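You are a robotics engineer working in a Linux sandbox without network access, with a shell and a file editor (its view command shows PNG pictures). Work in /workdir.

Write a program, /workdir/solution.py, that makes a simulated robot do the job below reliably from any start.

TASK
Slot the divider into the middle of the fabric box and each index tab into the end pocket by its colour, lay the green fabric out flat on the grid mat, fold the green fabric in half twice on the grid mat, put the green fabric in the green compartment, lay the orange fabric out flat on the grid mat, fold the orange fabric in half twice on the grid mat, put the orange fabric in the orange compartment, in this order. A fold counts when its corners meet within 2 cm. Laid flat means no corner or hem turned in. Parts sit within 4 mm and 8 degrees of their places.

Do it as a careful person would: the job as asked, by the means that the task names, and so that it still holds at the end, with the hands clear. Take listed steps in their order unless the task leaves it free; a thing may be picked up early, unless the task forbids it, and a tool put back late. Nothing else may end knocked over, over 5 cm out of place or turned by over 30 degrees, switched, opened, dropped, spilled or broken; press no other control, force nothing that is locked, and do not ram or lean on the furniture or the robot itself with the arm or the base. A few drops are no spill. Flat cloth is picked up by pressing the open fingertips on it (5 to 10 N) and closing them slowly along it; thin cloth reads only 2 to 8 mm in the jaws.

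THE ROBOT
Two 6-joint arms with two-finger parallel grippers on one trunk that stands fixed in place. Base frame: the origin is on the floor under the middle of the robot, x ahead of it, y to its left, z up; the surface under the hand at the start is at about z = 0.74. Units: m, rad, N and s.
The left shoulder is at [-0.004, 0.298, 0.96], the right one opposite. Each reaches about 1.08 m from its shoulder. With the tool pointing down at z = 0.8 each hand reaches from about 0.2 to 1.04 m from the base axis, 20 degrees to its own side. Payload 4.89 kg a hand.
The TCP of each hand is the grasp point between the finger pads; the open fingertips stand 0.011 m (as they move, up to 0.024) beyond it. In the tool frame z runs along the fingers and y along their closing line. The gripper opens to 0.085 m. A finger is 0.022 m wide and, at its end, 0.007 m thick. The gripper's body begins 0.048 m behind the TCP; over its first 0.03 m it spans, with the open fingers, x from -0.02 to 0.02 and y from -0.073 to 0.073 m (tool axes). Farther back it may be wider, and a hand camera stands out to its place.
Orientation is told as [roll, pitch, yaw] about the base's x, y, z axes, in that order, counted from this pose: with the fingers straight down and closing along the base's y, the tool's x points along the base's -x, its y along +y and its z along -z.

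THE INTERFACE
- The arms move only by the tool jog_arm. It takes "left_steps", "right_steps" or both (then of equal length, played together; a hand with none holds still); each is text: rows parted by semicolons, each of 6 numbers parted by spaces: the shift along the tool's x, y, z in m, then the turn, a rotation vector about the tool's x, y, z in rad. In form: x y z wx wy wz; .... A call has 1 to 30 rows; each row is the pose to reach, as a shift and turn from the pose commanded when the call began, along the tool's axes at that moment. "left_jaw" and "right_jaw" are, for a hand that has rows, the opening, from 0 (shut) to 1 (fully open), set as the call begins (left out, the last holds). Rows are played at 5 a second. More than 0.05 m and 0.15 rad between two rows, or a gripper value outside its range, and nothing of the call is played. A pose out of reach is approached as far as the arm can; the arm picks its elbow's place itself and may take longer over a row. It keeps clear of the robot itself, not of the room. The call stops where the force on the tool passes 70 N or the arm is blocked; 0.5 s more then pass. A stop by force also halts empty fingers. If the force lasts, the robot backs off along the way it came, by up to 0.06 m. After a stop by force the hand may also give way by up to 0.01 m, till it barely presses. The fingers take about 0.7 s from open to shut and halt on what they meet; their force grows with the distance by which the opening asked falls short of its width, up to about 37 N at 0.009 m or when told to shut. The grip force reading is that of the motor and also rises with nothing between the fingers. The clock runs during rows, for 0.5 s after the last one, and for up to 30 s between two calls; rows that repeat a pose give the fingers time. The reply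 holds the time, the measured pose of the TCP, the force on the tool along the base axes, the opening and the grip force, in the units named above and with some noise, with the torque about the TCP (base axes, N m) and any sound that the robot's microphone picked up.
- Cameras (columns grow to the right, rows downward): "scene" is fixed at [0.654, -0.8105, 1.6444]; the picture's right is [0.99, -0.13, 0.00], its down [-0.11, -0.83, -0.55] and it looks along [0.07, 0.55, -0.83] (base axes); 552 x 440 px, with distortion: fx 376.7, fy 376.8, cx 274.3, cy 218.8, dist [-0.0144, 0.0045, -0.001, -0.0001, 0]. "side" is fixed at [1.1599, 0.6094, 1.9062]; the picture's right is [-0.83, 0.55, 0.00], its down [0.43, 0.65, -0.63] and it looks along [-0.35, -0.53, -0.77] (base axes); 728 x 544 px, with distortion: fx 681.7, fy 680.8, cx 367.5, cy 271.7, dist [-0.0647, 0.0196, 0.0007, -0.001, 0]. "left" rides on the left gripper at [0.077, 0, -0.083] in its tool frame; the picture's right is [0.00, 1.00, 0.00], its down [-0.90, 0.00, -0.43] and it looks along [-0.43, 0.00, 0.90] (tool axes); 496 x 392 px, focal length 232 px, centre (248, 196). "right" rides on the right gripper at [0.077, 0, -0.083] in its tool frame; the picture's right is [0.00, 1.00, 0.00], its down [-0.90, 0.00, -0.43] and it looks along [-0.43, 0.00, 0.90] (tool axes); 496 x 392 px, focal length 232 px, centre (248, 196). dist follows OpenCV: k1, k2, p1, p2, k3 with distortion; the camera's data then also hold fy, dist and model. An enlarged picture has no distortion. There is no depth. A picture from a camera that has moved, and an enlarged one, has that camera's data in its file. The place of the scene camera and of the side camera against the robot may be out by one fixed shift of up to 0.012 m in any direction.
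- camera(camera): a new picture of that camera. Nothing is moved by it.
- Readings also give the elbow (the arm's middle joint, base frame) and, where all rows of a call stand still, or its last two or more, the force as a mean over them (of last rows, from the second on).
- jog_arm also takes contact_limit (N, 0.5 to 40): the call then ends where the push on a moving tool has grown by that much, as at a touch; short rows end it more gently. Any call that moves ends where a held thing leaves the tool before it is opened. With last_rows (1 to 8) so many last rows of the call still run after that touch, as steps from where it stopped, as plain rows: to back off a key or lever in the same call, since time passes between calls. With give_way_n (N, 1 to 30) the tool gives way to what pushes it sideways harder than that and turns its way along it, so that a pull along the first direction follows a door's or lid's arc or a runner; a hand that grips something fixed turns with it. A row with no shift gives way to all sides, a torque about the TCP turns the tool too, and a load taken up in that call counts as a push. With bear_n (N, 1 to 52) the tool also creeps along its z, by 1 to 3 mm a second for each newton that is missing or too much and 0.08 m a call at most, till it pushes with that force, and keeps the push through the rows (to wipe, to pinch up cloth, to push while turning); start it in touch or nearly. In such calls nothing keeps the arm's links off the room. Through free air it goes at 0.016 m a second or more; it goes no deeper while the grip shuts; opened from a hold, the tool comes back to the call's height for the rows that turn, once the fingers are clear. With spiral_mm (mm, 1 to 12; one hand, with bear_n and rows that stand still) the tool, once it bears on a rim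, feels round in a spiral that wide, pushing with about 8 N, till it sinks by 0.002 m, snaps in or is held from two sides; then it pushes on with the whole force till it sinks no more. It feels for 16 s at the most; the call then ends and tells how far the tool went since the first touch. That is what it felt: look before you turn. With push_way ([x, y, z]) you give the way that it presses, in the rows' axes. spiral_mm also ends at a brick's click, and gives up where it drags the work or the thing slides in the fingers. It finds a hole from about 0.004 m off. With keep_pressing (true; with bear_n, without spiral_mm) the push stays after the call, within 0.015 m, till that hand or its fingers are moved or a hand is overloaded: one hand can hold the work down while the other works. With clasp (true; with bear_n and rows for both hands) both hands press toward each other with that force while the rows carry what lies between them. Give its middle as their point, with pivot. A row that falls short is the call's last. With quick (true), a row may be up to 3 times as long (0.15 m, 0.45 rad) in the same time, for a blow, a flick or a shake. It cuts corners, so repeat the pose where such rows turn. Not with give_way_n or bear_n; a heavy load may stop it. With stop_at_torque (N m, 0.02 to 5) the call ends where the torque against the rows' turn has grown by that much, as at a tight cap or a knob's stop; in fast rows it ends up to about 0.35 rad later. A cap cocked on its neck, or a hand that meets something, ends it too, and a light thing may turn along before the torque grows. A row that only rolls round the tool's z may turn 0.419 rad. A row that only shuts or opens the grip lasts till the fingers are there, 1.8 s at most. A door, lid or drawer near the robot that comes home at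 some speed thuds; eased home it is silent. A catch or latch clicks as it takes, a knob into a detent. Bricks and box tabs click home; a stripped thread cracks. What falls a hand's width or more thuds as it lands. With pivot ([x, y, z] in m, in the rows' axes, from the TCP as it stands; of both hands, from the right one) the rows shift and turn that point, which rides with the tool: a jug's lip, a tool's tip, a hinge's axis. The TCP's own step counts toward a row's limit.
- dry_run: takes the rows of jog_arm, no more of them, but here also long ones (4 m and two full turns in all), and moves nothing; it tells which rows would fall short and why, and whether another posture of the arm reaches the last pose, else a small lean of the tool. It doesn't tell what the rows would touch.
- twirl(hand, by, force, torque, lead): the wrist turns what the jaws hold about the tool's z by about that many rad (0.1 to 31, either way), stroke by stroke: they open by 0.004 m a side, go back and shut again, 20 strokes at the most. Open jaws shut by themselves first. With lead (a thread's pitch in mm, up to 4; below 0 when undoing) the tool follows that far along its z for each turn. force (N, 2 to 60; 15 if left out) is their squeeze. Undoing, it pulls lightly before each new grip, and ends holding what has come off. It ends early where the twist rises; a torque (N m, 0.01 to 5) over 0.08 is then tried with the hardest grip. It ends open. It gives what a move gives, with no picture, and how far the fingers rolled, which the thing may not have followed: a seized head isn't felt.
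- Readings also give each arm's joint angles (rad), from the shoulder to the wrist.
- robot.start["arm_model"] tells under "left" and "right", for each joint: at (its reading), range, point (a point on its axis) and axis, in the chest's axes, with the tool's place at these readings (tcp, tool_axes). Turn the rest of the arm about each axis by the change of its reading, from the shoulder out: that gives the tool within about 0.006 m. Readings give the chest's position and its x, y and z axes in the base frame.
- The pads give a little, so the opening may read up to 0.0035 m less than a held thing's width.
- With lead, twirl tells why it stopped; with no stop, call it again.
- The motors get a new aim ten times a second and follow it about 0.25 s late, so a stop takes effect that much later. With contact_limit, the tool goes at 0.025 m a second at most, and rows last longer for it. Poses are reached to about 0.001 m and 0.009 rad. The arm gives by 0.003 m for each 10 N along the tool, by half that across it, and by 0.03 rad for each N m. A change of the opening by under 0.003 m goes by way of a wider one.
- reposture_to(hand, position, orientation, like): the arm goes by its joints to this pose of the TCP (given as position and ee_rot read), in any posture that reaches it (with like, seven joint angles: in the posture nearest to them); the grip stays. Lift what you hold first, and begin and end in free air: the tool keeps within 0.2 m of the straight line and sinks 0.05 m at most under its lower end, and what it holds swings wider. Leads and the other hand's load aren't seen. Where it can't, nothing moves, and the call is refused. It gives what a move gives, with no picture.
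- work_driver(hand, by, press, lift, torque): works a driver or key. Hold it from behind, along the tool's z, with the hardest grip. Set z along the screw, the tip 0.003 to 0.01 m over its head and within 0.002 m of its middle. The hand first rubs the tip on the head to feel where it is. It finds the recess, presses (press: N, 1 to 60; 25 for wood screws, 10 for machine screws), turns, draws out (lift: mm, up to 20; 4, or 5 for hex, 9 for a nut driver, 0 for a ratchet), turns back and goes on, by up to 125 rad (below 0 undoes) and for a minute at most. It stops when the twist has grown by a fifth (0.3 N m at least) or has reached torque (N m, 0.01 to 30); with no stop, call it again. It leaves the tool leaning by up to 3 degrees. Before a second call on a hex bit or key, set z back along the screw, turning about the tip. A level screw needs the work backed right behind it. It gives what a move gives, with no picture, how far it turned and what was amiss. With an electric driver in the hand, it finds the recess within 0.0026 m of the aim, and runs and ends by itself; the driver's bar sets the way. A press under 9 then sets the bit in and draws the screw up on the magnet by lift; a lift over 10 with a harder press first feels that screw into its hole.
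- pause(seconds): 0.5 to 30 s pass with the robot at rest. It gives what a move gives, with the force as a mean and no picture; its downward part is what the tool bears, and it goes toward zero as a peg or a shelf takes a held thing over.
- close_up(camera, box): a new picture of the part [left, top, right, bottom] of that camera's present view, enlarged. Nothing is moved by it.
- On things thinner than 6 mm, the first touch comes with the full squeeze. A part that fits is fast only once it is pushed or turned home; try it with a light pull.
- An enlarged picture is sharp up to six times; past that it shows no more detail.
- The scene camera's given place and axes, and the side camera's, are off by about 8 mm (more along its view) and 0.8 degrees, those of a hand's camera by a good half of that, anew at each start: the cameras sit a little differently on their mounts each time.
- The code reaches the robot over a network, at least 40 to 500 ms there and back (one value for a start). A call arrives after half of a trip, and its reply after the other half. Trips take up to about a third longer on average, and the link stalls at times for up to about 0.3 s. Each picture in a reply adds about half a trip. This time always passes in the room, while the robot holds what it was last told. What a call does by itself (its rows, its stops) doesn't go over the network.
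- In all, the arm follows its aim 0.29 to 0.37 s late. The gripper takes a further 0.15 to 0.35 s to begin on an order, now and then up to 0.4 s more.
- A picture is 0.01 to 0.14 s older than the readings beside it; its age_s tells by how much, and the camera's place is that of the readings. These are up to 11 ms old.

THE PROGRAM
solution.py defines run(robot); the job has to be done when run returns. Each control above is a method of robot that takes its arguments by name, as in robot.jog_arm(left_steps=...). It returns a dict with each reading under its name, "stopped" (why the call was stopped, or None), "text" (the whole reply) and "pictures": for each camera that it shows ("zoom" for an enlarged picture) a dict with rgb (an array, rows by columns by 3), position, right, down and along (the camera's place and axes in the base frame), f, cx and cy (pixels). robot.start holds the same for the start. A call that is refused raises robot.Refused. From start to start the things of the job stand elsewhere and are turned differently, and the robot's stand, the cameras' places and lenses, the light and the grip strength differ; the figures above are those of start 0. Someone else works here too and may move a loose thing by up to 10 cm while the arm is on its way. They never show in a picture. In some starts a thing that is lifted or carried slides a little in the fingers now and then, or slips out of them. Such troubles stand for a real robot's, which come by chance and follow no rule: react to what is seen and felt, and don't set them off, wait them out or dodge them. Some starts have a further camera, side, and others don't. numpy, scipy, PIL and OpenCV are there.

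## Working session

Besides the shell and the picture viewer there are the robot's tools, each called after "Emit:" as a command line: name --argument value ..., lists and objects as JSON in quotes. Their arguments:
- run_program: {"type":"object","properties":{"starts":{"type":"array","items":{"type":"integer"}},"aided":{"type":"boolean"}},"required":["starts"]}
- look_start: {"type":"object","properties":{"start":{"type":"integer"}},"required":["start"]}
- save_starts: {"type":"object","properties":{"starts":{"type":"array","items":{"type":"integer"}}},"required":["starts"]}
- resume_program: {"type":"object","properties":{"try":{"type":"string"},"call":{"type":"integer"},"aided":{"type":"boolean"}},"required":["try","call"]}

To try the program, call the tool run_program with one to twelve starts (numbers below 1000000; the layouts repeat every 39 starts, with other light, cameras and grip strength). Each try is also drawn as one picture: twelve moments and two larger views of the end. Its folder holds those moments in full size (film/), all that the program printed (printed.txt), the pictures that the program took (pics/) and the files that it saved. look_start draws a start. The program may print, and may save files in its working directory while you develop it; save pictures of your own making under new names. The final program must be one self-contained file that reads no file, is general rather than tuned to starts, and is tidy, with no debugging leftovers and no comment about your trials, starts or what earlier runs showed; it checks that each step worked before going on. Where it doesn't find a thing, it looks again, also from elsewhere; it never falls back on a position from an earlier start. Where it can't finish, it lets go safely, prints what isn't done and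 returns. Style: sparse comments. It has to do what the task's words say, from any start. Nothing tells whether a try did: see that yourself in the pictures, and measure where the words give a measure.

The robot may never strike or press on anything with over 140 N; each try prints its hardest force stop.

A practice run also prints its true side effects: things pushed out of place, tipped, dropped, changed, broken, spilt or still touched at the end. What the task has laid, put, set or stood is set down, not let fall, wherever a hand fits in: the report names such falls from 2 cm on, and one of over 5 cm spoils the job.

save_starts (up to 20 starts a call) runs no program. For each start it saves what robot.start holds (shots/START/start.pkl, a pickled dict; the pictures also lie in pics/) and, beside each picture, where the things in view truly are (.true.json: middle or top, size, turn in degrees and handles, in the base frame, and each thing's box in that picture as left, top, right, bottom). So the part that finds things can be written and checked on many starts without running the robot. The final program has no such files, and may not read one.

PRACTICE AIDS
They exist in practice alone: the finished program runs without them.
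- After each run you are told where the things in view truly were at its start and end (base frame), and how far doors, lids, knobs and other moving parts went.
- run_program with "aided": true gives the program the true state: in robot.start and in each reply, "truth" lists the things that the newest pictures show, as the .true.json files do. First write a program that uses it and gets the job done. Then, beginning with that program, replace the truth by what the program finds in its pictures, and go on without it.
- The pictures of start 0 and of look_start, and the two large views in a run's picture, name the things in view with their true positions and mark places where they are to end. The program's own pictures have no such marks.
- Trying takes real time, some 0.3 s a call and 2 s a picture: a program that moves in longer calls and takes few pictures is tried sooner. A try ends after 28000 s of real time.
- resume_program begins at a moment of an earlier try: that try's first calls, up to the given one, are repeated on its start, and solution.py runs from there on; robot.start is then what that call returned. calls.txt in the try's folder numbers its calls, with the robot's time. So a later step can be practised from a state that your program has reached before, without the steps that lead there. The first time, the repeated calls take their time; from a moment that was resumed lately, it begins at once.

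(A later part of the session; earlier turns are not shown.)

View /workdir/view/a.png

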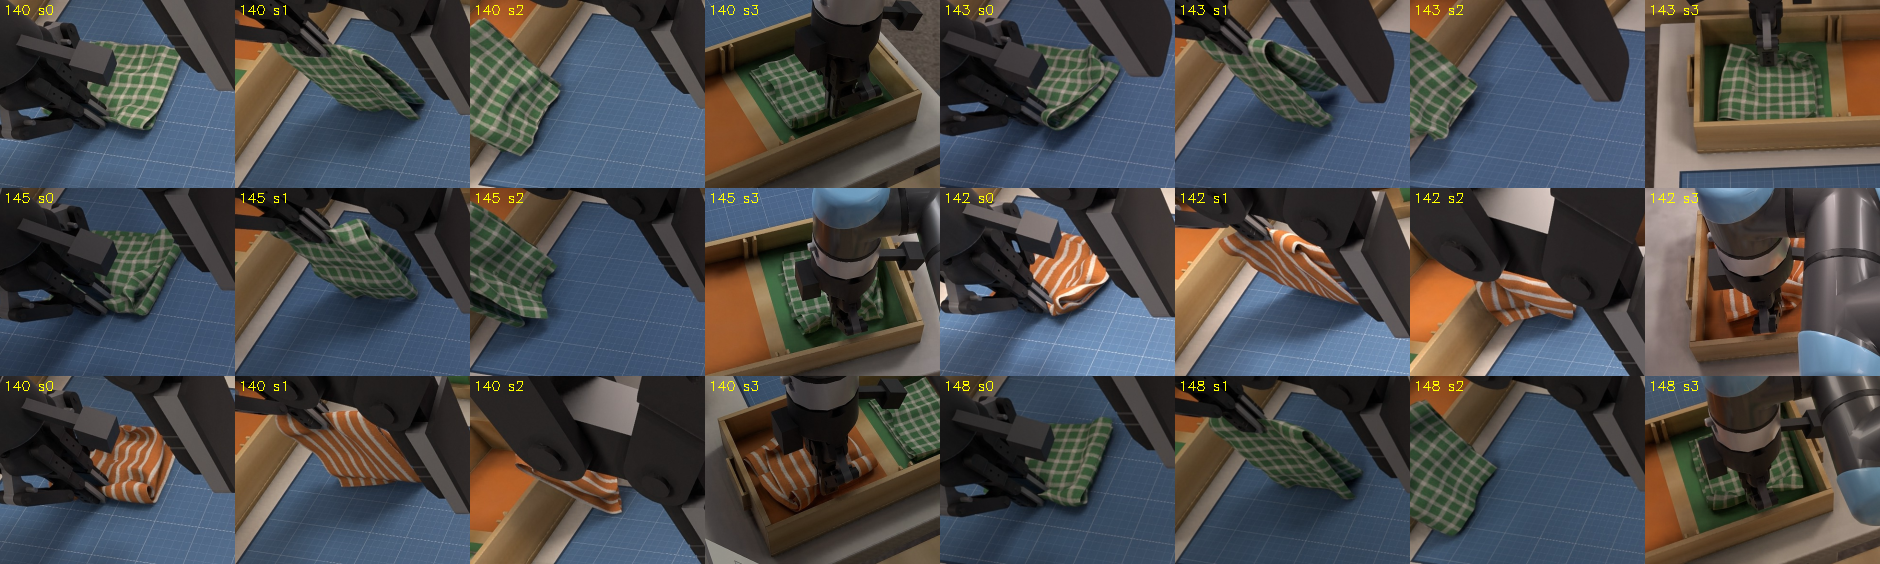

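```bash
cd /workdir && wc -l src/*.py body*.py && cat src/40_fabric.py
```

```text
   294 src/00_core.py
   306 src/10_vision.py
   191 src/20_solids.py
   136 src/22_loose.py
   284 src/30_cloth.py
   131 src/35_cell.py
   522 src/38_fitter.py
   536 src/40_fabric.py
    27 src/50_job.py
    70 src/dev.py
    59 src/dev2.py
   117 body.py
    33 body_cloth19.py
    37 body_drop23.py
    37 body_drop27.py
   117 body_fold29.py
    18 body_full25.py
    20 body_job28.py
    78 body_rigid20.py
  3013 total


# ---------------------------------------------------------------- handling the fabrics

PLEAT = 0.034
HOLDING = 0.00055
DRAW = 0.045
BACK = 0.012
OPENINGS = (0.036, 0.05, 0.059, 0.066, 0.072, 0.077)
ROCK = 0.03
LIGHT, FIRM = 7, 17
COMPARTMENTS = {'green': (-0.086, 0.0, 0.006), 'orange': (0.086, 0.0, 0.006)}
FOLDED = {1: (SIDE, SIDE / 2), 2: (SIDE / 2, SIDE / 2)}


class Grip:
    """One hand's pinch: the fingers close along 'inward', which points to the bulk of the cloth."""

    def __init__(self, arm, point, inward, side, tilt=0.0):
        self.arm, self.point, self.inward, self.side, self.tilt = arm, point, inward, side, tilt
        self.table, self.roll = point[2], 0.0

    def start(self):
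        self.roll = 0.0
        return self.pose(self.point, self.inward)

    def pose(self, point, inward, draw=0.0, spare=1.0):
        """The fingertips at a point, leant out no more than the reach asks; None if that does not help."""
        out, down = self.arm.outward(point), point[2] < self.table + 0.04
        axis = inward * np.sign(np.cross(out, inward)[2]) if down else np.cross(UP, out)
        for lean in (0.0, 0.08, 0.16, 0.25, 0.35) + (() if down else (0.5, 0.65, 0.8)):
            R = turn(-axis * lean) @ leaning(self.side * inward) @ turn([0.0, self.tilt, 0.0])
            p = point - R @ [-0.009 * np.clip(R[2, 0] / 0.2, -1, 1), 0, FINGERTIP]
            beyond = (0.06 * UP + 0.012 * out if down else 0.025 * out) - draw * inward * (inward @ out < 0)
            q = self.arm.solve(p + spare * beyond, R, any_roll=True)
            if q is not None:
                self.roll += wrap(q[5] - self.roll)
                return p, turn(self.arm.forward(q)[3][5] * (np.clip(self.roll, -2.85, 2.85) - self.roll)) @ R
        return None


class Course:
    """The way on which two hands lift a sheet and lay it down, so that it trails behind them; 'end' is their last place."""

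    def __init__(self, grips, end, lead, hang, square, brink=None):
        left, right = (grips[hand].point for hand in HANDS)
        self.span, self.end, self.lead, self.hang, self.brink = norm(left - right), end, lead, hang, brink
        self.start = Frame.flat((left + right) / 2, bearing(left - right) - np.pi / 2)
        self.inwards = {hand: grips[hand].inward @ self.start.R for hand in HANDS}
        if square:
            self.inwards = {hand: unit(np.round(way * 0.6) + 0.1 * way) for hand, way in self.inwards.items()}

    def station(self, frame):
        left = min(self.span / 2, SIDE / 2 - MARGIN)
        return {hand: (frame.place([0, v, 0]), frame.R @ self.inwards[hand]) for hand, v in zip(HANDS, (left, left - self.span))}

    def before_end(self, *steps):
        return [self.station(self.end.nudged([-self.lead * s, 0, z, 0, 0, 0])) for s, z in steps]

    def rising(self, height):
        shift, swing = self.end.place([-self.lead * 0.6 * self.hang, 0, 0]) - self.start.p, rotvec(self.start.R.T @ self.end.R)
        return [self.station(Frame(self.start.p + s * shift + z * height * UP, self.start.R @ turn(s * swing)))
                for s, z in ((0.1, 0.45), (0.4, 0.8), (0.7, 0.95), (1.0, 1.0))]

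    def sinking(self):
        hang = self.hang
        if self.brink:
            return self.before_end((self.brink + 0.04, hang + 0.03), (self.brink + 0.04, 0.08), (self.brink - 0.06, 0.055), (0.03, 0.042))
        return self.before_end((1.15 * hang + 0.035, hang + 0.03), (1.15 * hang + 0.01, hang - 0.01), (0.5 * hang, 0.55 * hang), (0.03, 0.042))

    def landing(self, draw):
        return [{hand: place + (draw,) for hand, place in self.before_end((-BACK, 0.026))[0].items()}]

    def checkpoints(self, draw=0.0):
        return self.rising(self.hang + 0.06)[:2] + self.sinking()[::3] + self.landing(draw)


class Fabric:
    """Spreads one fabric on the mat, folds it and puts it away."""

    def __init__(self, cell, colour):
        self.cell, self.body, self.eyes, self.mat, self.colour = cell, cell.body, cell.eyes, cell.mat, colour
        self.held, self.left_at = {}, [self.mat.p]
        self.areas, self.remedies = [], []
        self.folds = self.failures = 0

    def on_mat(self, u, v, angle=0.0):
        return self.mat.nudged([u, v, 0, 0, 0, angle])

    def tip(self, hand):
        p, R = self.body.pose(hand)
        return p + FINGERTIP * R[:, 2]

    def look_down(self, near, points, slant=0.0):
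        pose = self.eyes.aimed('right', near, 0.1 * self.body.arms['right'].outward(near) + slant - UP, 0.42, self.mat.R[:, 1])
        self.body.travel({'right': pose, 'left': self.cell.park('left')}, {hand: FULL_OPEN for hand in HANDS})
        return self.eyes.look('right', points, 0.03)

    def survey(self, near):
        """The fabric from above, with its relief; looks again, and elsewhere, till all of it is in the picture."""
        for attempt in range(4):
            near = at_height(near, self.mat.p[2])
            view = self.look_down(near, near + rectangle(0.15, 0.17, 0.05)[0] @ self.mat.R.T)
            try:
                cloth = Cloth(view, self.colour, near + 0.002 * UP, free=self.cell.free)
            except Trouble:
                near = self.cell.find_heap(self.colour)
                continue
            if cloth.seen.all() or attempt >= 2:
                cloth.add_relief([view] + [self.look_down(near, cloth.edge, 0.28 * way) for way in self.mat.R.T[1::-1]], self.mat)
                return cloth
            near = cloth.middle
        raise Trouble('the %s fabric is not in view' % self.colour)

    def rate(self, grips, stations):
        """How well these grips can be taken and carried through the stations; None if they cannot."""
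        score, trial = 0.0, {hand: copy.copy(grip) for hand, grip in grips.items()}
        for station in [None] + stations:
            poses = {hand: grip.pose(*station[hand]) if station else grip.start() for hand, grip in trial.items()}
            if None in poses.values() or not all(self.cell.clear(*pose) for pose in poses.values()):
                return None
            room = self.body.room(poses) if len(poses) == 2 else 1.0
            if room < 0.012:
                return None
            score += min(room, 0.06) - 0.3 * sum(1 + R[2, 2] for _, R in poses.values())
            score -= sum(0.003 * abs(grip.roll) + 0.2 * max(abs(grip.roll) - 2.7, 0) for grip in trial.values())
        return score

    def choose(self, wanted, plan, tilts=(0.0,), floor=0.0):
        """The best grips for a dict of hand: (point, inward), judged there and at the stations that plan(grips) gives."""
        middle = np.mean([point for point, _ in wanted.values()], axis=0)
        for tilt in tilts:
            options = []
            for sides in itertools.product((1, -1), repeat=len(wanted)):
                grips = {}
                for side, (hand, (point, inward)) in zip(sides, wanted.items()):
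                    away = -np.sign((point - middle) @ leaning(side * inward)[:, 0])
                    grips[hand] = Grip(self.body.arms[hand], at_height(point, self.mat.p[2] + floor), inward, side, tilt * away)
                score = self.rate(grips, plan(grips))
                if score is not None:
                    options.append((score, grips))
            if options:
                return max(options, key=lambda option: option[0])[1]
        return None

    def press(self, grips, opening, force=LIGHT):
        """Presses the open fingertips on the cloth."""
        if grips is None:
            raise Trouble('the %s fabric is out of reach' % self.colour)
        poses = {hand: grip.start() for hand, grip in grips.items()}
        self.body.travel({**{hand: self.cell.park(hand) for hand in HANDS}, **{hand: raised(pose, 0.06) for hand, pose in poses.items()}},
                         dict.fromkeys(grips, opening))
        self.held = dict(grips)
        self.body.sweep({hand: [raised(pose, 0.004)] for hand, pose in poses.items()}, 0.12)
        self.body.stay(grips, 4 if force == LIGHT else 7, bear_n=force)

    def pinch(self, grips, force=LIGHT):
        """Closes the pressed fingers along the cloth and lifts a little; puts it back if a hand is empty."""
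        body = self.body
        self.press(grips, PLEAT, force)
        body.stay(grips, 5, 0.0, bear_n=force)
        note('closed', *['%.1f' % (1000 * body.width(h)) for h in grips])
        poses = {hand: body.pose(hand) for hand in grips}
        if self.holds():
            body.sweep({hand: [raised(pose, 0.025)] for hand, pose in poses.items()}, 0.1)
        if not self.holds():
            body.sweep({hand: [raised(pose, 0.003)] for hand, pose in poses.items()}, 0.1)
            self.part(0.05)
            raise Trouble('the pinch missed the %s fabric' % self.colour)

    def holds(self):
        return all(self.body.width(hand) > HOLDING for hand in self.held)

    def check_hold(self):
        if not self.holds():
            raise Trouble('the %s fabric is not in the fingers' % self.colour)

    def carry(self, stations, speed=0.2, **options):
        """Takes the held points through stations, each a dict of hand: (point, inward)."""
        routes = {hand: [grip.pose(*s[hand]) or grip.pose(*s[hand], spare=0.0) for s in stations] for hand, grip in self.held.items()}
        if any(pose is None for route in routes.values() for pose in route):
            raise Trouble('the way with the %s fabric is out of reach' % self.colour)
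        stopped = self.body.sweep(routes, speed, **options)
        for hand, grip in self.held.items():
            grip.point, grip.inward = stations[-1][hand][:2]
        self.check_hold()
        if stopped:
            raise Trouble(stopped)

    def part(self, widest, draw=0.6, spread=0.0):
        """Opens the pressed fingers step by step while the hands draw outward, so that the inner fingers push nothing back."""
        body = self.body
        body.stay(self.held, 3, bear_n=10)
        middle = np.mean([self.tip(hand) for hand in self.held], axis=0)
        for opening in OPENINGS:
            step = opening - max(body.jaws[hand] for hand in self.held)
            if step < 0.004 or opening > widest:
                continue
            paths, jaws = {}, {}
            for hand, grip in self.held.items():
                p, R = body.pose(hand)
                shift = -draw * step * grip.side * level(R[:, 1]) + spread * level(self.tip(hand) - middle)
                clear = self.cell.clear(p + shift, R, opening)
                shift *= clear and body.arms[hand].solve(p + shift, R, 0.05) is not None
                paths[hand] = [(p + s * shift, R) for s in (0.1, 0.45, 0.8, 1.0)]
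                jaws[hand] = opening if clear else max(body.jaws[hand], 0.02)
            body.play(paths, jaws, bear_n=10)
        self.withdraw()

    def land(self, way):
        """Sets the held edge down so that it points ahead, and stretches the pleats out."""
        body = self.body
        body.sweep({hand: [(body.pose(hand)[0] - way * BACK - 0.023 * UP, body.pose(hand)[1])] for hand in self.held}, 0.1)
        self.part(0.073, 0.75, 0.0015)

    def smooth(self, flaw):
        """Pins the cloth inside a flaw with one finger and sweeps the flaw out with the other."""
        body, opening = self.body, flaw.astride
        point = flaw.foot + flaw.outward * (opening / 2 if opening else -0.007)
        for hand in ('right', 'left'):
            grips = self.choose({hand: (point, -flaw.outward)}, lambda _: [{hand: (at_height(point, self.mat.p[2]) + 0.04 * flaw.outward, -flaw.outward)}])
            if grips:
                p, R = grips[hand].start()
                tip, rock = p + FINGERTIP * R[:, 2], turn(np.cross(flaw.outward, UP) * (0.0 if opening else ROCK))
                pose = tip + rock @ (p - tip), rock @ R
                body.travel({**{h: self.cell.park(h) for h in HANDS}, hand: raised(pose, 0.05)}, {hand: opening})
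                self.held = grips
                body.sweep({hand: [raised(pose, 0.004)]}, 0.12)
                self.part(opening + 0.04 if opening else FULL_OPEN)
                return [(point, point + flaw.outward * opening / 2, point + 0.077 * flaw.outward, bool(opening))]
        return []

    def slide(self, point, stops):
        """Slides the fabric under the pressed fingertips; each stop is a place for the point, and a turn."""
        swings = [0.0] + [swing for _, swing in stops]
        closing = turn(-(min(swings) + max(swings)) / 2 * UP) @ self.mat.R[:, 1]
        way = lambda _: [{'right': (place, turn(swing * UP) @ closing)} for place, swing in stops]
        self.press(self.choose({'right': (point, closing)}, way), 0.06)
        (p, R), rows, last = self.body.pose('right'), [], np.zeros(3)
        for place, swing in stops:
            goal = np.r_[(place - point)[:2], swing]
            count = 3 + int(max(norm((goal - last)[:2]) / 0.008, abs(goal[2] - last[2]) / 0.08))
            rows += [last + s * (goal - last) for s in np.r_[eased(count), 1]]
            last = goal
        self.body.play({'right': [(p + at_height(row, 0.0), turn(row[2] * UP) @ R) for row in rows]}, bear_n=LIGHT)
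        self.withdraw()

    def centre(self, cloth):
        """Brings the fabric to the middle of the mat, square with it."""
        corners = cloth.quad()[0]
        askew = wrap(bearing(corners[1] - corners[0]) - bearing(self.mat.R[:, 0]), np.pi / 2)
        note('shift', self.mat.local(corners.mean(0))[:2].round(3), '%.2f' % askew)
        self.slide(corners.mean(0), [(self.mat.place([-0.005, 0, 0]), -askew)])

    def scrape(self, cloth):
        """Slides the worst flaw out over the table's edge, where what is tucked in drops free, and draws it back."""
        flaw, middle = cloth.flaws()[0], cloth.quad()[0].mean(0)
        reach = (flaw.rim - middle) @ flaw.outward
        swing = wrap(bearing(-self.mat.R[:, 0]) - bearing(flaw.outward) + 0.4) - 0.4
        out = self.cell.brink + 2 * max(flaw.gap, cloth.faults().short - 0.005) + 0.035 - reach
        back, square = np.clip(out - 0.12, 0.0, 0.03), np.pi / 4 * (reach > 0.145)
        note('scrape', self.mat.local(flaw.rim)[:2].round(2), '%.0f %.0f %.2f %.3f' % (1000 * flaw.size, 1000 * flaw.gap, swing, out))
        mark([(middle, middle, flaw.rim, True)], 'strokes')
        stops = [(back - 0.02, -0.02, 0.1 * swing), (back - 0.02, -0.02, swing), (-min(out, 0.12), -0.02, swing),
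                 (back * np.cos(square) - 0.005, back * np.sin(square), swing + square)]
        self.slide(middle - back * flaw.outward, [(self.mat.place([u, v, 0]), angle) for u, v, angle in stops])
< truncated lines 288-295 >
... stroke in done):
                note('flaw', self.mat.local(flaw.foot)[:2].round(2), '%.0f %.0f' % (1000 * flaw.size, 1000 * flaw.astride))
                done += self.smooth(flaw)
        mark(done, 'strokes')

    def let_go(self, opening=0.03):
        self.body.stay(self.held, 3, opening)
        self.withdraw()

    def withdraw(self):
        poses = {hand: self.body.pose(hand) for hand in self.held}
        self.body.sweep({hand: [(p - 0.06 * R[:, 2], R)] for hand, (p, R) in poses.items()}, 0.15)
        self.left_at, self.held = [self.tip(hand) for hand in self.held], {}

    def set_down(self):
        """Lays whatever is still held on the mat and opens the fingers."""
        body = self.body
        empty = [hand for hand in self.held if not HOLDING < body.width(hand) < 0.02]
        self.left_at = [self.tip(hand) for hand in self.held] or self.left_at
        self.held = {hand: grip for hand, grip in self.held.items() if hand not in empty}
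        if empty:
            body.sweep({hand: [raised(body.pose(hand), 0.05)] for hand in empty}, jaws={hand: PLEAT for hand in empty})
        if not self.held:
            return
        with contextlib.suppress(Trouble):
            if len(self.held) == 1:
                body.travel({hand: self.cell.park(hand) for hand in HANDS if hand not in self.held})
        middle = np.mean([self.tip(hand) for hand in self.held], axis=0)
        goals = self.mat.place([[-0.08, 0.08, max(middle[2] - self.mat.p[2], 0.05)], [-0.08, -0.04 * (len(self.held) == 1), 0.012]])
        body.sweep({hand: [(body.pose(hand)[0] + goal - middle, body.pose(hand)[1]) for goal in goals] for hand in self.held}, 0.15)
        self.let_go()

    def tauten(self, most):
        """Draws the hands apart till the cloth pulls; gives how far they have parted."""
        p, R = self.body.pose('right')
        away = level(self.tip('right') - self.tip('left'))
        self.body.play({'right': [(p + away * s, R) for s in np.arange(0.004, max(most, 0.01), 0.004)]}, contact_limit=2.0)
        self.check_hold()
        note('taut %.3f %.3f %.1f' % (norm(self.tip('right') - self.tip('left')), norm(self.body.pose('right')[0] - p), (self.body.force('left') - self.body.force('right')) @ away / 2))
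        return (self.body.pose('right')[0] - p) @ away

    def lay_out(self, grips, course):
        """Hangs the fabric from both hands, taut, and lays it down."""
        self.pinch(grips)
        course.span -= 0.008
        self.carry(course.rising(0.3), ease=True)
        course.span += self.tauten(0.35 - course.span) - 0.005
        self.carry(course.sinking()[:1], ease=True)
        self.carry(course.sinking()[1:] + course.landing(DRAW), 0.14)
        self.land(course.lead * course.end.R[:, 0])

    def hang_out(self, spots):
        """Hangs the fabric from the right hand by its best spot, and trails it across the mat."""
        station = lambda u, v, z: {'right': (self.mat.place([u, v, z]), self.mat.R[:, 1])}
        for spot in sorted(spots, key=lambda spot: -spot.merit):
            grips = self.choose({'right': (spot.point, spot.closing)}, lambda _: [station(-0.05, -0.1, 0.0)])
            if grips:
                break
        note('hang', self.mat.local(spot.point)[:2].round(2), '%.2f' % spot.merit, spot.corner)
        mark([(spot.point, spot.closing)])
        self.pinch(grips)
        grip = self.held['right']
        self.carry([{'right': (grip.point + 0.25 * UP, grip.inward)}, station(-0.05, 0.0, 0.38)], ease=True)
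        self.carry([station(-0.06, 0.17, 0.34)], ease=True)
        self.carry([station(-0.06, 0.16, 0.28), station(-0.05, -0.06, 0.06), station(-0.05, -0.11, 0.026)], 0.15)
        self.land(-self.mat.R[:, 1])

    def plan_lay(self, cloth, spots):
        """The grips and the course for the most promising pair of spots that the hands can take."""
        arm, pairs = self.body.arms['left'], []
        squareness = np.interp(cloth.area, [0.03, 0.05], [0.3, 1.0])
        for left in spots:
            if Grip(arm, left.point, left.closing, 1).start() is None:
                continue
            for right in spots:
                span, line = norm(left.point - right.point), unit(left.point - right.point)
                if span < 0.105 or line @ self.mat.R[:, 1] < -0.15:
                    continue
                ahead = np.array([line[1], -line[0], 0.0])
                side = np.sign((left.bulk + right.bulk + 10 * (cloth.middle - left.point)) @ ahead) or 1.0
                beyond = ((left.point - cloth.edge[::10]) @ ahead * side).max()
                aligned = min(spot.bulk @ unit(side * ahead - sign * line * spot.corner) for spot, sign in ((left, 1), (right, -1)))
                shared = beyond < 0.05 and max(cloth.share_hem(left, right), squareness * (aligned > 0.9))
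                score = left.merit + right.merit + min(span, 0.22) * (2.0 + 2.0 * shared) - 0.3 * (span > 0.27)
                score += 0.08 * shared * sum(abs(spot.closing @ line) < 0.5 for spot in (left, right))
                score += 0.3 * (side < 0 and cloth.area > 0.046)
                pairs.append((score - 6 * squareness * max(beyond - 0.04, 0), left, right, shared > 0, -side if beyond < 0.06 else -1.0))
        tried = []
        for score, left, right, shared, lead in sorted(pairs, key=lambda pair: -pair[0]):
            points, line = np.array([left.point, right.point]), unit(left.point - right.point)
            if sum(np.abs(points - other).max() < 0.03 for other in tried) >= 4:
                continue
            if len(tried) > 60:
                break
            tried.append(points)
            span = norm(points[0] - points[1])
            aside = shared * (left.corner - right.corner) * max(SIDE / 2 - MARGIN - span / 2, 0)
            end = (self.on_mat(0.0, 0.0, 0.08) if lead < 0 else self.on_mat(-0.015, 0.015, 0.18)).nudged([lead * (SIDE / 2 - DEPTH - 0.03), aside, 0, 0, 0, 0])
            brink = self.mat.local(end.p)[0] + self.cell.brink + 0.03 if lead > 0 and self.cell.brink else None
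            course = lambda grips: Course(grips, end, lead, SIDE - (DEPTH + PLEAT / 2 if shared else DEPTH), shared, brink)
            wanted = {hand: (spot.point, spot.closing * np.sign(spot.closing @ (spot.bulk - 0.3 * sign * line)))
                      for hand, spot, sign in zip(HANDS, (left, right), (1, -1))}
            grips = self.choose(wanted, lambda grips: course(grips).checkpoints(0.6 * DRAW), (0.0, 0.2, 0.38))
            if grips:
                note('pair', '%.2f/%.2f n%d' % (score, max(p[0] for p in pairs), len(tried)), 'hem' * bool(shared), lead, 't%.1f' % abs(grips['left'].tilt),
                     *['%s%s%.2f' % (self.mat.local(s.point)[:2].round(2), 'C' if s.corner else 'd' if s.closing is s.bulk else 'e', s.merit) for s in (left, right)])
                mark([(s.point, s.closing) for s in (left, right)])
                return grips, course(grips)
        return None

    def is_flat(self, cloth):
        """Mere waves are let pass once some smoothing has been tried."""
        return cloth.is_flat(SMOOTH if len(self.remedies) < 2 else FLAT)

    def remedy(self, cloth):
        """What to try next on a fabric that is nearly flat; None once neither scraping nor ironing helps."""
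        roughness = cloth.roughness()
        options = [self.iron, self.scrape][::-1 if cloth.flaws()[0].gap > SMOOTH.ear else 1]
        spent = [step for step, before in self.remedies if roughness > 0.8 * before] + [self.scrape] * (self.cell.brink is None)
        options = [step for step in options if step not in spent and len(self.remedies) < 7]
        self.remedies += [(step, roughness) for step in options[:1]]
        return options[0] if options else None

    def spread(self, cloth):
        """One step toward a fabric that lies flat on the mat."""
        if self.is_flat(cloth):
            return self.centre(cloth)
        remedy = cloth.is_square() and cloth.flaws() and self.remedy(cloth)
        if remedy:
            return remedy(cloth)
        used = lambda spot: any(norm(spot.point - point) < 0.05 for point in self.left_at)
        spots = [spot._replace(merit=spot.merit - 0.1 * used(spot) + self.cell.chance.uniform(0, 0.05)) for spot in cloth.spots()]
        self.areas, self.remedies = self.areas + [cloth.area] if cloth.area < 0.047 else [], []
        plan = self.plan_lay(cloth, spots) if (np.diff(self.areas) < 0.003).sum() < 3 else None
        if plan:
            return self.lay_out(*plan)
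        self.areas = []
        return self.hang_out(spots)

    def halve(self, cloth, hands, end, lead, force):
        """Lifts the fabric by its middle line, so that the halves hang together, and lays them down as one."""
        corners = cloth.quad()[0]
        sides = [corners[k + 1] - corners[k] + corners[k - 2] - corners[k - 1] for k in (0, 1)]
        along, across = (side / 2 for side in sorted(sides, key=lambda side: -abs(side @ end.R[:, 0])))
        inward, across = unit(along) * np.sign(along @ end.R[:, 0]), across * np.sign(across @ end.R[:, 1])
        hang, reach = (norm(along) - PLEAT) / 2, (norm(across) / 2 - 0.014) * (len(hands) - 1)
        lanes = dict(zip(hands, (reach, -reach)))
        points = {hand: corners.mean(0) + v * unit(across) for hand, v in lanes.items()}
        stations = [{hand: (end.place([lead * (hang / 2 - PLEAT / 4 - s), 1.012 * v, z]), end.R[:, 0]) for hand, v in lanes.items()}
                    for s, z in ((1.15 * hang + 0.035, hang + 0.03), (1.15 * hang + 0.01, hang - 0.01), (0.5 * hang, 0.55 * hang), (0.03, 0.042), (0.0, 0.006))]
        grips = self.choose({hand: (point, inward) for hand, point in points.items()}, lambda _: stations[::4], (0.0, 0.2))
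        mark([(point, inward) for point in points.values()])
        self.pinch(grips, force)
        self.carry([{hand: (grip.point + (hang + 0.025) * UP, inward) for hand, grip in grips.items()}], 0.12)
        self.carry(stations[:1], ease=True)
        self.carry(stations[1:], 0.1)
        self.let_go()

    def floor(self):
        """The floor of the fabric's compartment, with its second axis pointing away from the mat."""
        box = self.cell.box
        away = -box.R[:, 1] * np.sign(box.local(self.mat.p)[1])
        return Frame.flat(box.place(COMPARTMENTS[self.colour]), bearing(away) - np.pi / 2)

    def fold(self, cloth):
        """The second fold needs a firm pinch to take both layers; it leaves the crease facing the compartment."""
        if self.folds:
            end = self.on_mat(np.clip(self.mat.local(self.floor().p)[0], -0.05, 0.05), 0.02, np.pi / 2)
            self.halve(cloth, ['right'], end, 1, FIRM)
        else:
            self.halve(cloth, HANDS, self.on_mat(-0.02, 0.0, 0.1), -1, LIGHT)
        self.folds += 1

    def stow(self, packet):
        """Takes the packet by its last fold and draws it over the wall onto the floor of its compartment."""
        self.cell.find_box([self.eyes.look('right')])
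        floor, corners = self.floor(), packet.quad()[0]
        sides = (corners + np.roll(corners, 1, 0)) / 2
        spine = max(sides, key=lambda point: point @ floor.R[:, 1])
        inward = unit(sides.mean(0) - spine)
        stations = [{'left': (floor.place([0, s, z]), -floor.R[:, 1])}
                    for s, z in ((-0.14, 0.085), (-0.11, 0.1), (-0.06, 0.1), (0.0, 0.055), (0.03, 0.022), (0.044, 0.008))]
        mark([(spine + 0.012 * inward, inward)])
        self.pinch(self.choose({'left': (spine + 0.012 * inward, inward)}, lambda _: stations[1:2]), FIRM)
        self.carry(stations[:3], 0.1)
        self.carry(stations[3:], 0.08)
        self.let_go(0.022)

    def look_in(self):
        """What lies in the compartment; if that is not a neat packet, the box is looked for anew."""
        for attempt in range(2):
            if attempt:
                self.cell.find_box()
            floor = self.floor()
            contents = Contents(self.cell.view_of(floor.p, 0.0, 0.12, 0.36, size=0.14), self.colour, floor)
            if contents.is_neat():
                break
        return contents

    def fetch_back(self, point):
        """Lifts the fabric out of its compartment by a point and trails it across the mat."""
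        floor, station = self.floor(), lambda u, v, z: {'left': (self.mat.place([u, v, z]), -self.mat.R[:, 1])}
        point = floor.place(np.clip(floor.local(point), -0.04, 0.04))
        self.pinch(self.choose({'left': (point, -floor.R[:, 1])}, lambda _: [station(-0.04, 0.08, 0.0)], floor=0.006))
        self.carry([{'left': (point + 0.25 * UP, -floor.R[:, 1])}, station(-0.04, -0.06, 0.26)], ease=True)
        self.carry([station(-0.04, -0.06, 0.16), station(-0.04, 0.04, 0.05), station(-0.04, 0.08, 0.012)], 0.15)
        self.let_go()

    def tried(self, step, *arguments):
        """Whether a step went through; if not, the fabric is set down."""
        try:
            step(*arguments)
            self.failures = 0
        except Trouble as trouble:
            note('TROUBLE', trouble)
            self.failures += 1
            self.set_down()
        return not self.failures

    def is_stowed(self):
        """Whether the packet lies neatly in its compartment; an untidy one is fetched back."""
        for _ in range(3):
            contents = self.look_in()
            report(self, contents, 3)
            if contents.is_neat() or contents.middle is None:
                return contents.is_neat()
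            self.folds = 0
            if self.tried(self.fetch_back, contents.middle):
                break
        return False

    def advance(self, cloth):
        """Takes the step that the fabric's looks call for; tells whether it is then put away."""
        if self.folds and not cloth.is_folded(*FOLDED[self.folds]):
            self.folds = 0
        if self.failures % 4 == 3:
            self.tried(self.centre, cloth)
        elif self.folds == 2:
            self.tried(self.stow, cloth)
            return self.is_stowed()
        elif self.folds or self.is_flat(cloth) and self.overhang(cloth) < 0.004:
            self.tried(self.fold, cloth)
        else:
            self.tried(self.spread, cloth)
        return False

    def put_away(self):
        """Spreads, folds and stows the fabric, with a look at it before each step."""
        near, lost = None, 0
        for _ in range(80):
            try:
                cloth = self.survey(self.cell.find_heap(self.colour) if near is None else near)
                report(self, cloth, self.folds)
                if self.advance(cloth):
                    return
                near = self.mat.place([-0.015, 0.0, 0.0]) if self.mat.local(self.left_at[0])[1] > -0.2 else cloth.middle
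            except Trouble as trouble:
                note('LOST', trouble)
                near, lost = None, lost + 1
                self.set_down()
                if lost > 3:
                    raise
        raise Trouble('the %s fabric does not come to lie as it should' % self.colour)
```

```bash
cd /workdir && cat body_fold29.py
```

```text
RNG=np.random.default_rng(START)
COMBOS=list(itertools.product((.0009,.0015,.0023),(8,20),(.022,.032)))
ORDER=list(RNG.permutation(12))*5
def side_pose(self,u=-.08):
    t=self.mat.place([u,.04,.02]); d=self.mat.R@[.25,-.78,-.58]
    for dist in (.38,.42):
      for c in (1,-1):
        pose=self.eyes.aimed('left',t,d,dist,c*self.mat.R[:,0])
        if pose[1][2,0]<0 and self.body.arms['left'].solve(*pose) is not None: return pose
    note('no side pose'); return self.cell.park('left')
def watch(self,tag,point,size=.1,cam='left',**info):
    self.eyes.look(cam,[point],size,tag=tag); LOG[-1]['info']=dict(info,colour=self.colour)
def ends(self,cloth):
    corners=cloth.quad()[0]; sides=(corners+np.roll(corners,1,0))/2
    return (at_height(f(sides,key=lambda p:p@self.mat.R[:,0]),self.mat.p[2]) for f in (min,max))
def pitched(tip,way,lean,side,opening=0.):
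    R=tool_frame(way*np.sin(lean)-UP*np.cos(lean),side*(way*np.cos(lean)+UP*np.sin(lean)))
    return tip+side*R[:,1]*opening/2-np.interp(opening,[.02,.036,.052],[FINGERTIP,.0235,.021])*R[:,2],R
def brink_fold(self,strip):
    body=self.body; near,far=ends(self,strip); way=level(far-near); side=-1
    lip=far-way*(self.mat.local(far)[0]+self.cell.brink)/(way@self.mat.R[:,0]); jut=self.length-norm(far-lip)
    note('JUT %.1f seen %.1f'%(1000*jut,1000*(lip-near)@way),self.mat.local(lip).round(3),'%.3f'%(bearing(way)-bearing(self.mat.R[:,0])))
    at=lambda s,z,o=.05:pitched(lip+s*way+z*UP,way,1.2,side,o)
    body.travel({'right':at(-.05,.05),'left':side_pose(self)},{'right':.05,'left':FULL_OPEN})
    watch(self,'b0',lip,.09)
    body.sweep({'right':[at(-.045,-.03),at(-.012,-.03)]},.1)
    st=body.sweep({'right':[at(-.003,-.03)]},.025,contact_limit=4); watch(self,'b1',lip,.09)
    st=st or body.sweep({'right':[at(-.003,.002)]},.025,contact_limit=4); watch(self,'b2',lip,.09)
    body.stay(['right'],5,0.0); note('CLAMP %.1f'%(1000*body.width('right')),st,body.force('right')); watch(self,'b3',lip,.09)
    self.held={'right':Grip(body.arms['right'],far,-way,-side)}
    g=jut-.003; r=self.length/2-g; M=far-way*self.length/2
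    arc=lambda a:pitched(M-way*r*np.cos(a)+UP*r*.8*np.sin(a),way,np.interp(a,[.2,2.4],[1.2,-.35]),side)
    body.sweep({'right':[arc(a) for a in np.radians([28,48,70,90])]},.08); watch(self,'b4',M+.04*UP,.14)
    body.sweep({'right':[arc(a) for a in np.radians([115,140,158])]+[pitched(M+way*(r-.003)+.012*UP,way,-.35,side)]},.06); watch(self,'b5',M+.06*way,.1)
    body.stay(['right'],4,.044); watch(self,'b6',M+.06*way,.1)
    self.withdraw(); watch(self,'b7',M+.06*way,.1)
def nipper(self,hand,foot,inward,t,plan=lambda _:[]):
    grips=self.choose({hand:(foot,inward)},plan)
    if grips is None: raise Trouble('nip out of reach')
    R0=grips[hand].start()[1]; side=grips[hand].side
    def at(o):
        R=turn(np.cross(inward,UP)*t/(max(o,.008)+.007))@R0
        return at_height(foot,self.mat.p[2])-side*R[:,1]*o/2-FINGERTIP*R[:,2],R
    return grips,at
def stroke(self,hand,at,openings,force):
    body=self.body; ms=[]
    for o in openings:
        (p,R),(a,A),(b,B)=body.pose(hand),at(body.jaws[hand]),at(o); w=rotvec(B@A.T)
        body.play({hand:[(p+s*(b-a),turn(s*w)@R) for s in (.1,.5,.9,1.)]},{hand:o},bear_n=force); ms.append(feel(self,hand))
    return ms
def feel(self,hand):
    b=self.body; g=self.held[hand]; ax=np.cross(g.inward,UP); F=b.force(hand); m=np.array(b.now[hand+'_moment'])+np.cross(FINGERTIP*UP,F)
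    return '%.0f/%.1f/%.3f'%(1000*m@ax/max(F[2],1),1000*(self.tip(hand)[2]-self.mat.p[2]),g.side*b.pose(hand)[1][2,1])
def nip(self,hand,grips,at,opening,force,watcher):
    body=self.body
    body.travel({hand:raised(at(opening),.06),other(hand):watcher},{hand:opening}); self.held=dict(grips)
    body.sweep({hand:[raised(at(opening),.006)]},.1); body.stay([hand],6,bear_n=force)
    return [feel(self,hand)]+stroke(self,hand,at,np.linspace(opening,0,5)[1:],force)
def nip_fold(self,strip):
    body=self.body; near,far=ends(self,strip); way=level(far-near); lat=np.cross(UP,way); sp=side_pose(self,-.02)
    for end,sg,lane in ((far,-1,0),(near,1,0),(far,-1,.02),(near,1,.02),(far,-1,-.01),(near,1,-.01)):
        t,force,d=COMBOS[ORDER.pop(0)]; foot=end+sg*way*d+lane*lat
        grips,at=nipper(self,'right',foot,sg*way,t)
        ms=nip(self,'right',grips,at,d+.012,force,sp); body.stay(['right'],2,bear_n=force); p,R=body.pose('right')
        body.move('right',p+.035*UP+.008*sg*way,R,.08)
        note('NIP',t,force,d,sg,'w%.1f'%(1000*body.width('right')),*ms)
        info=dict(t=t,force=force,d=d,sg=sg,w=body.width('right'),end=end,way=sg*way,foot=foot)
        watch(self,'nip',foot+.01*UP,.08,**info); self.eyes.look('right',tag='own')
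        body.move('right',p+.002*UP,R,.08); body.stay(['right'],3,bear_n=8)
        stroke(self,'right',at,np.linspace(0,d+.012,4)[1:],8); self.withdraw()
    strip=self.survey(strip.middle); report(self,strip,1)
    near,far=ends(self,strip); way=level(far-near); d=.024; L=norm(far-near); r=L/2-d; M=(near+far)/2
    grips,at=nipper(self,'right',near+d*way,way,.0015); side=grips['right'].side
    note('NIPFOLD',*nip(self,'right',grips,at,d+.012,14,sp)); body.stay(['right'],2,bear_n=8)
    arc=lambda a:pitched(M-way*r*np.cos(a)+UP*r*.8*np.sin(a),way,np.interp(a,[0,1.5],[.1,-.15]),side)
    body.sweep({'right':[arc(a) for a in np.radians([20,45,70,90])]},.08); watch(self,'b4',M+.04*UP,.14)
    body.sweep({'right':[arc(a) for a in np.radians([115,140,158])]+[pitched(M+way*(r-.002)+.009*UP,way,-.1,side)]},.06); watch(self,'b5',M+.06*way,.1)
    body.stay(['right'],4,.044); watch(self,'b6',M+.06*way,.1)
    self.withdraw(); watch(self,'b7',M+.06*way,.1)
def fold(self,cloth):
    brink=(START%3>0)==(self.colour=='green')
    if self.folds: (brink_fold if brink else nip_fold)(self,cloth); self.near=self.mat.place([-.02 if brink else .02,.04,0])
    else:
        c=self.mat.local(cloth.quad()[0])[:,0]; self.length=np.sort(c)[2:].mean()-np.sort(c)[:2].mean()
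        u=self.length/2-self.cell.brink-(.018,.026)[START//3%2] if brink else -.03
        self.halve(cloth,HANDS,self.on_mat(u,.04,np.pi/2),-1,LIGHT); self.near=self.mat.place([u,.04,0])
    self.folds+=1
Fabric.fold=fold
_survey=Fabric.survey
def survey(self,near):
    near,self.near=(near if getattr(self,'near',None) is None else self.near),None
    return _survey(self,near)
Fabric.survey=survey
def stow(self,packet):
    self.cell.find_box([self.eyes.look('right')])
    floor=self.floor(); spine,far=ends(self,packet); inward=level(far-spine); foot=spine+.024*inward
    stations=[{'left':(floor.place([0,s,z]),-floor.R[:,1])} for s,z in ((-.14,.11),(-.11,.11),(-.06,.1),(0.,.055),(.028,.022),(.04,.008))]
    grips,at=nipper(self,'left',foot,inward,.0015,lambda _:stations[1:2])
    note('STOWNIP',*nip(self,'left',grips,at,.036,10,self.cell.park('right'))); self.body.stay(['left'],2,bear_n=8); note('w %.1f'%(1000*self.body.width('left')))
    watch(self,'s0',packet.middle,.11,'right')
    self.carry([{'left':(foot+s*inward+z*UP,inward)} for s,z in ((.005,.04),(.025,.08),(.05,.115))],.1); watch(self,'s1',packet.middle+.05*UP,.12,'right')
    self.carry(stations[:1],ease=True); watch(self,'s2',floor.place([0,-.14,.05]),.12,'right')
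    self.carry(stations[1:3],.08); self.carry(stations[3:],.06); watch(self,'s3',floor.p,.12,'scene')
    self.let_go(.03)
Fabric.stow=stow
def chain(robot):
    CAP[0]=700
    cell=Cell(robot); cell.find_mat(); f=Fitter(cell)
    views=cell.overview(); cell.find_box(views); f.locate('brown',views)
    for colour in ('green','orange'): Fabric(cell,colour).put_away()
    note('ALL DONE')
def run(robot):
    try: chain(robot)
    except TimeUp: note('TIME UP')
    except Exception: note(traceback.format_exc())
    savelog()
```

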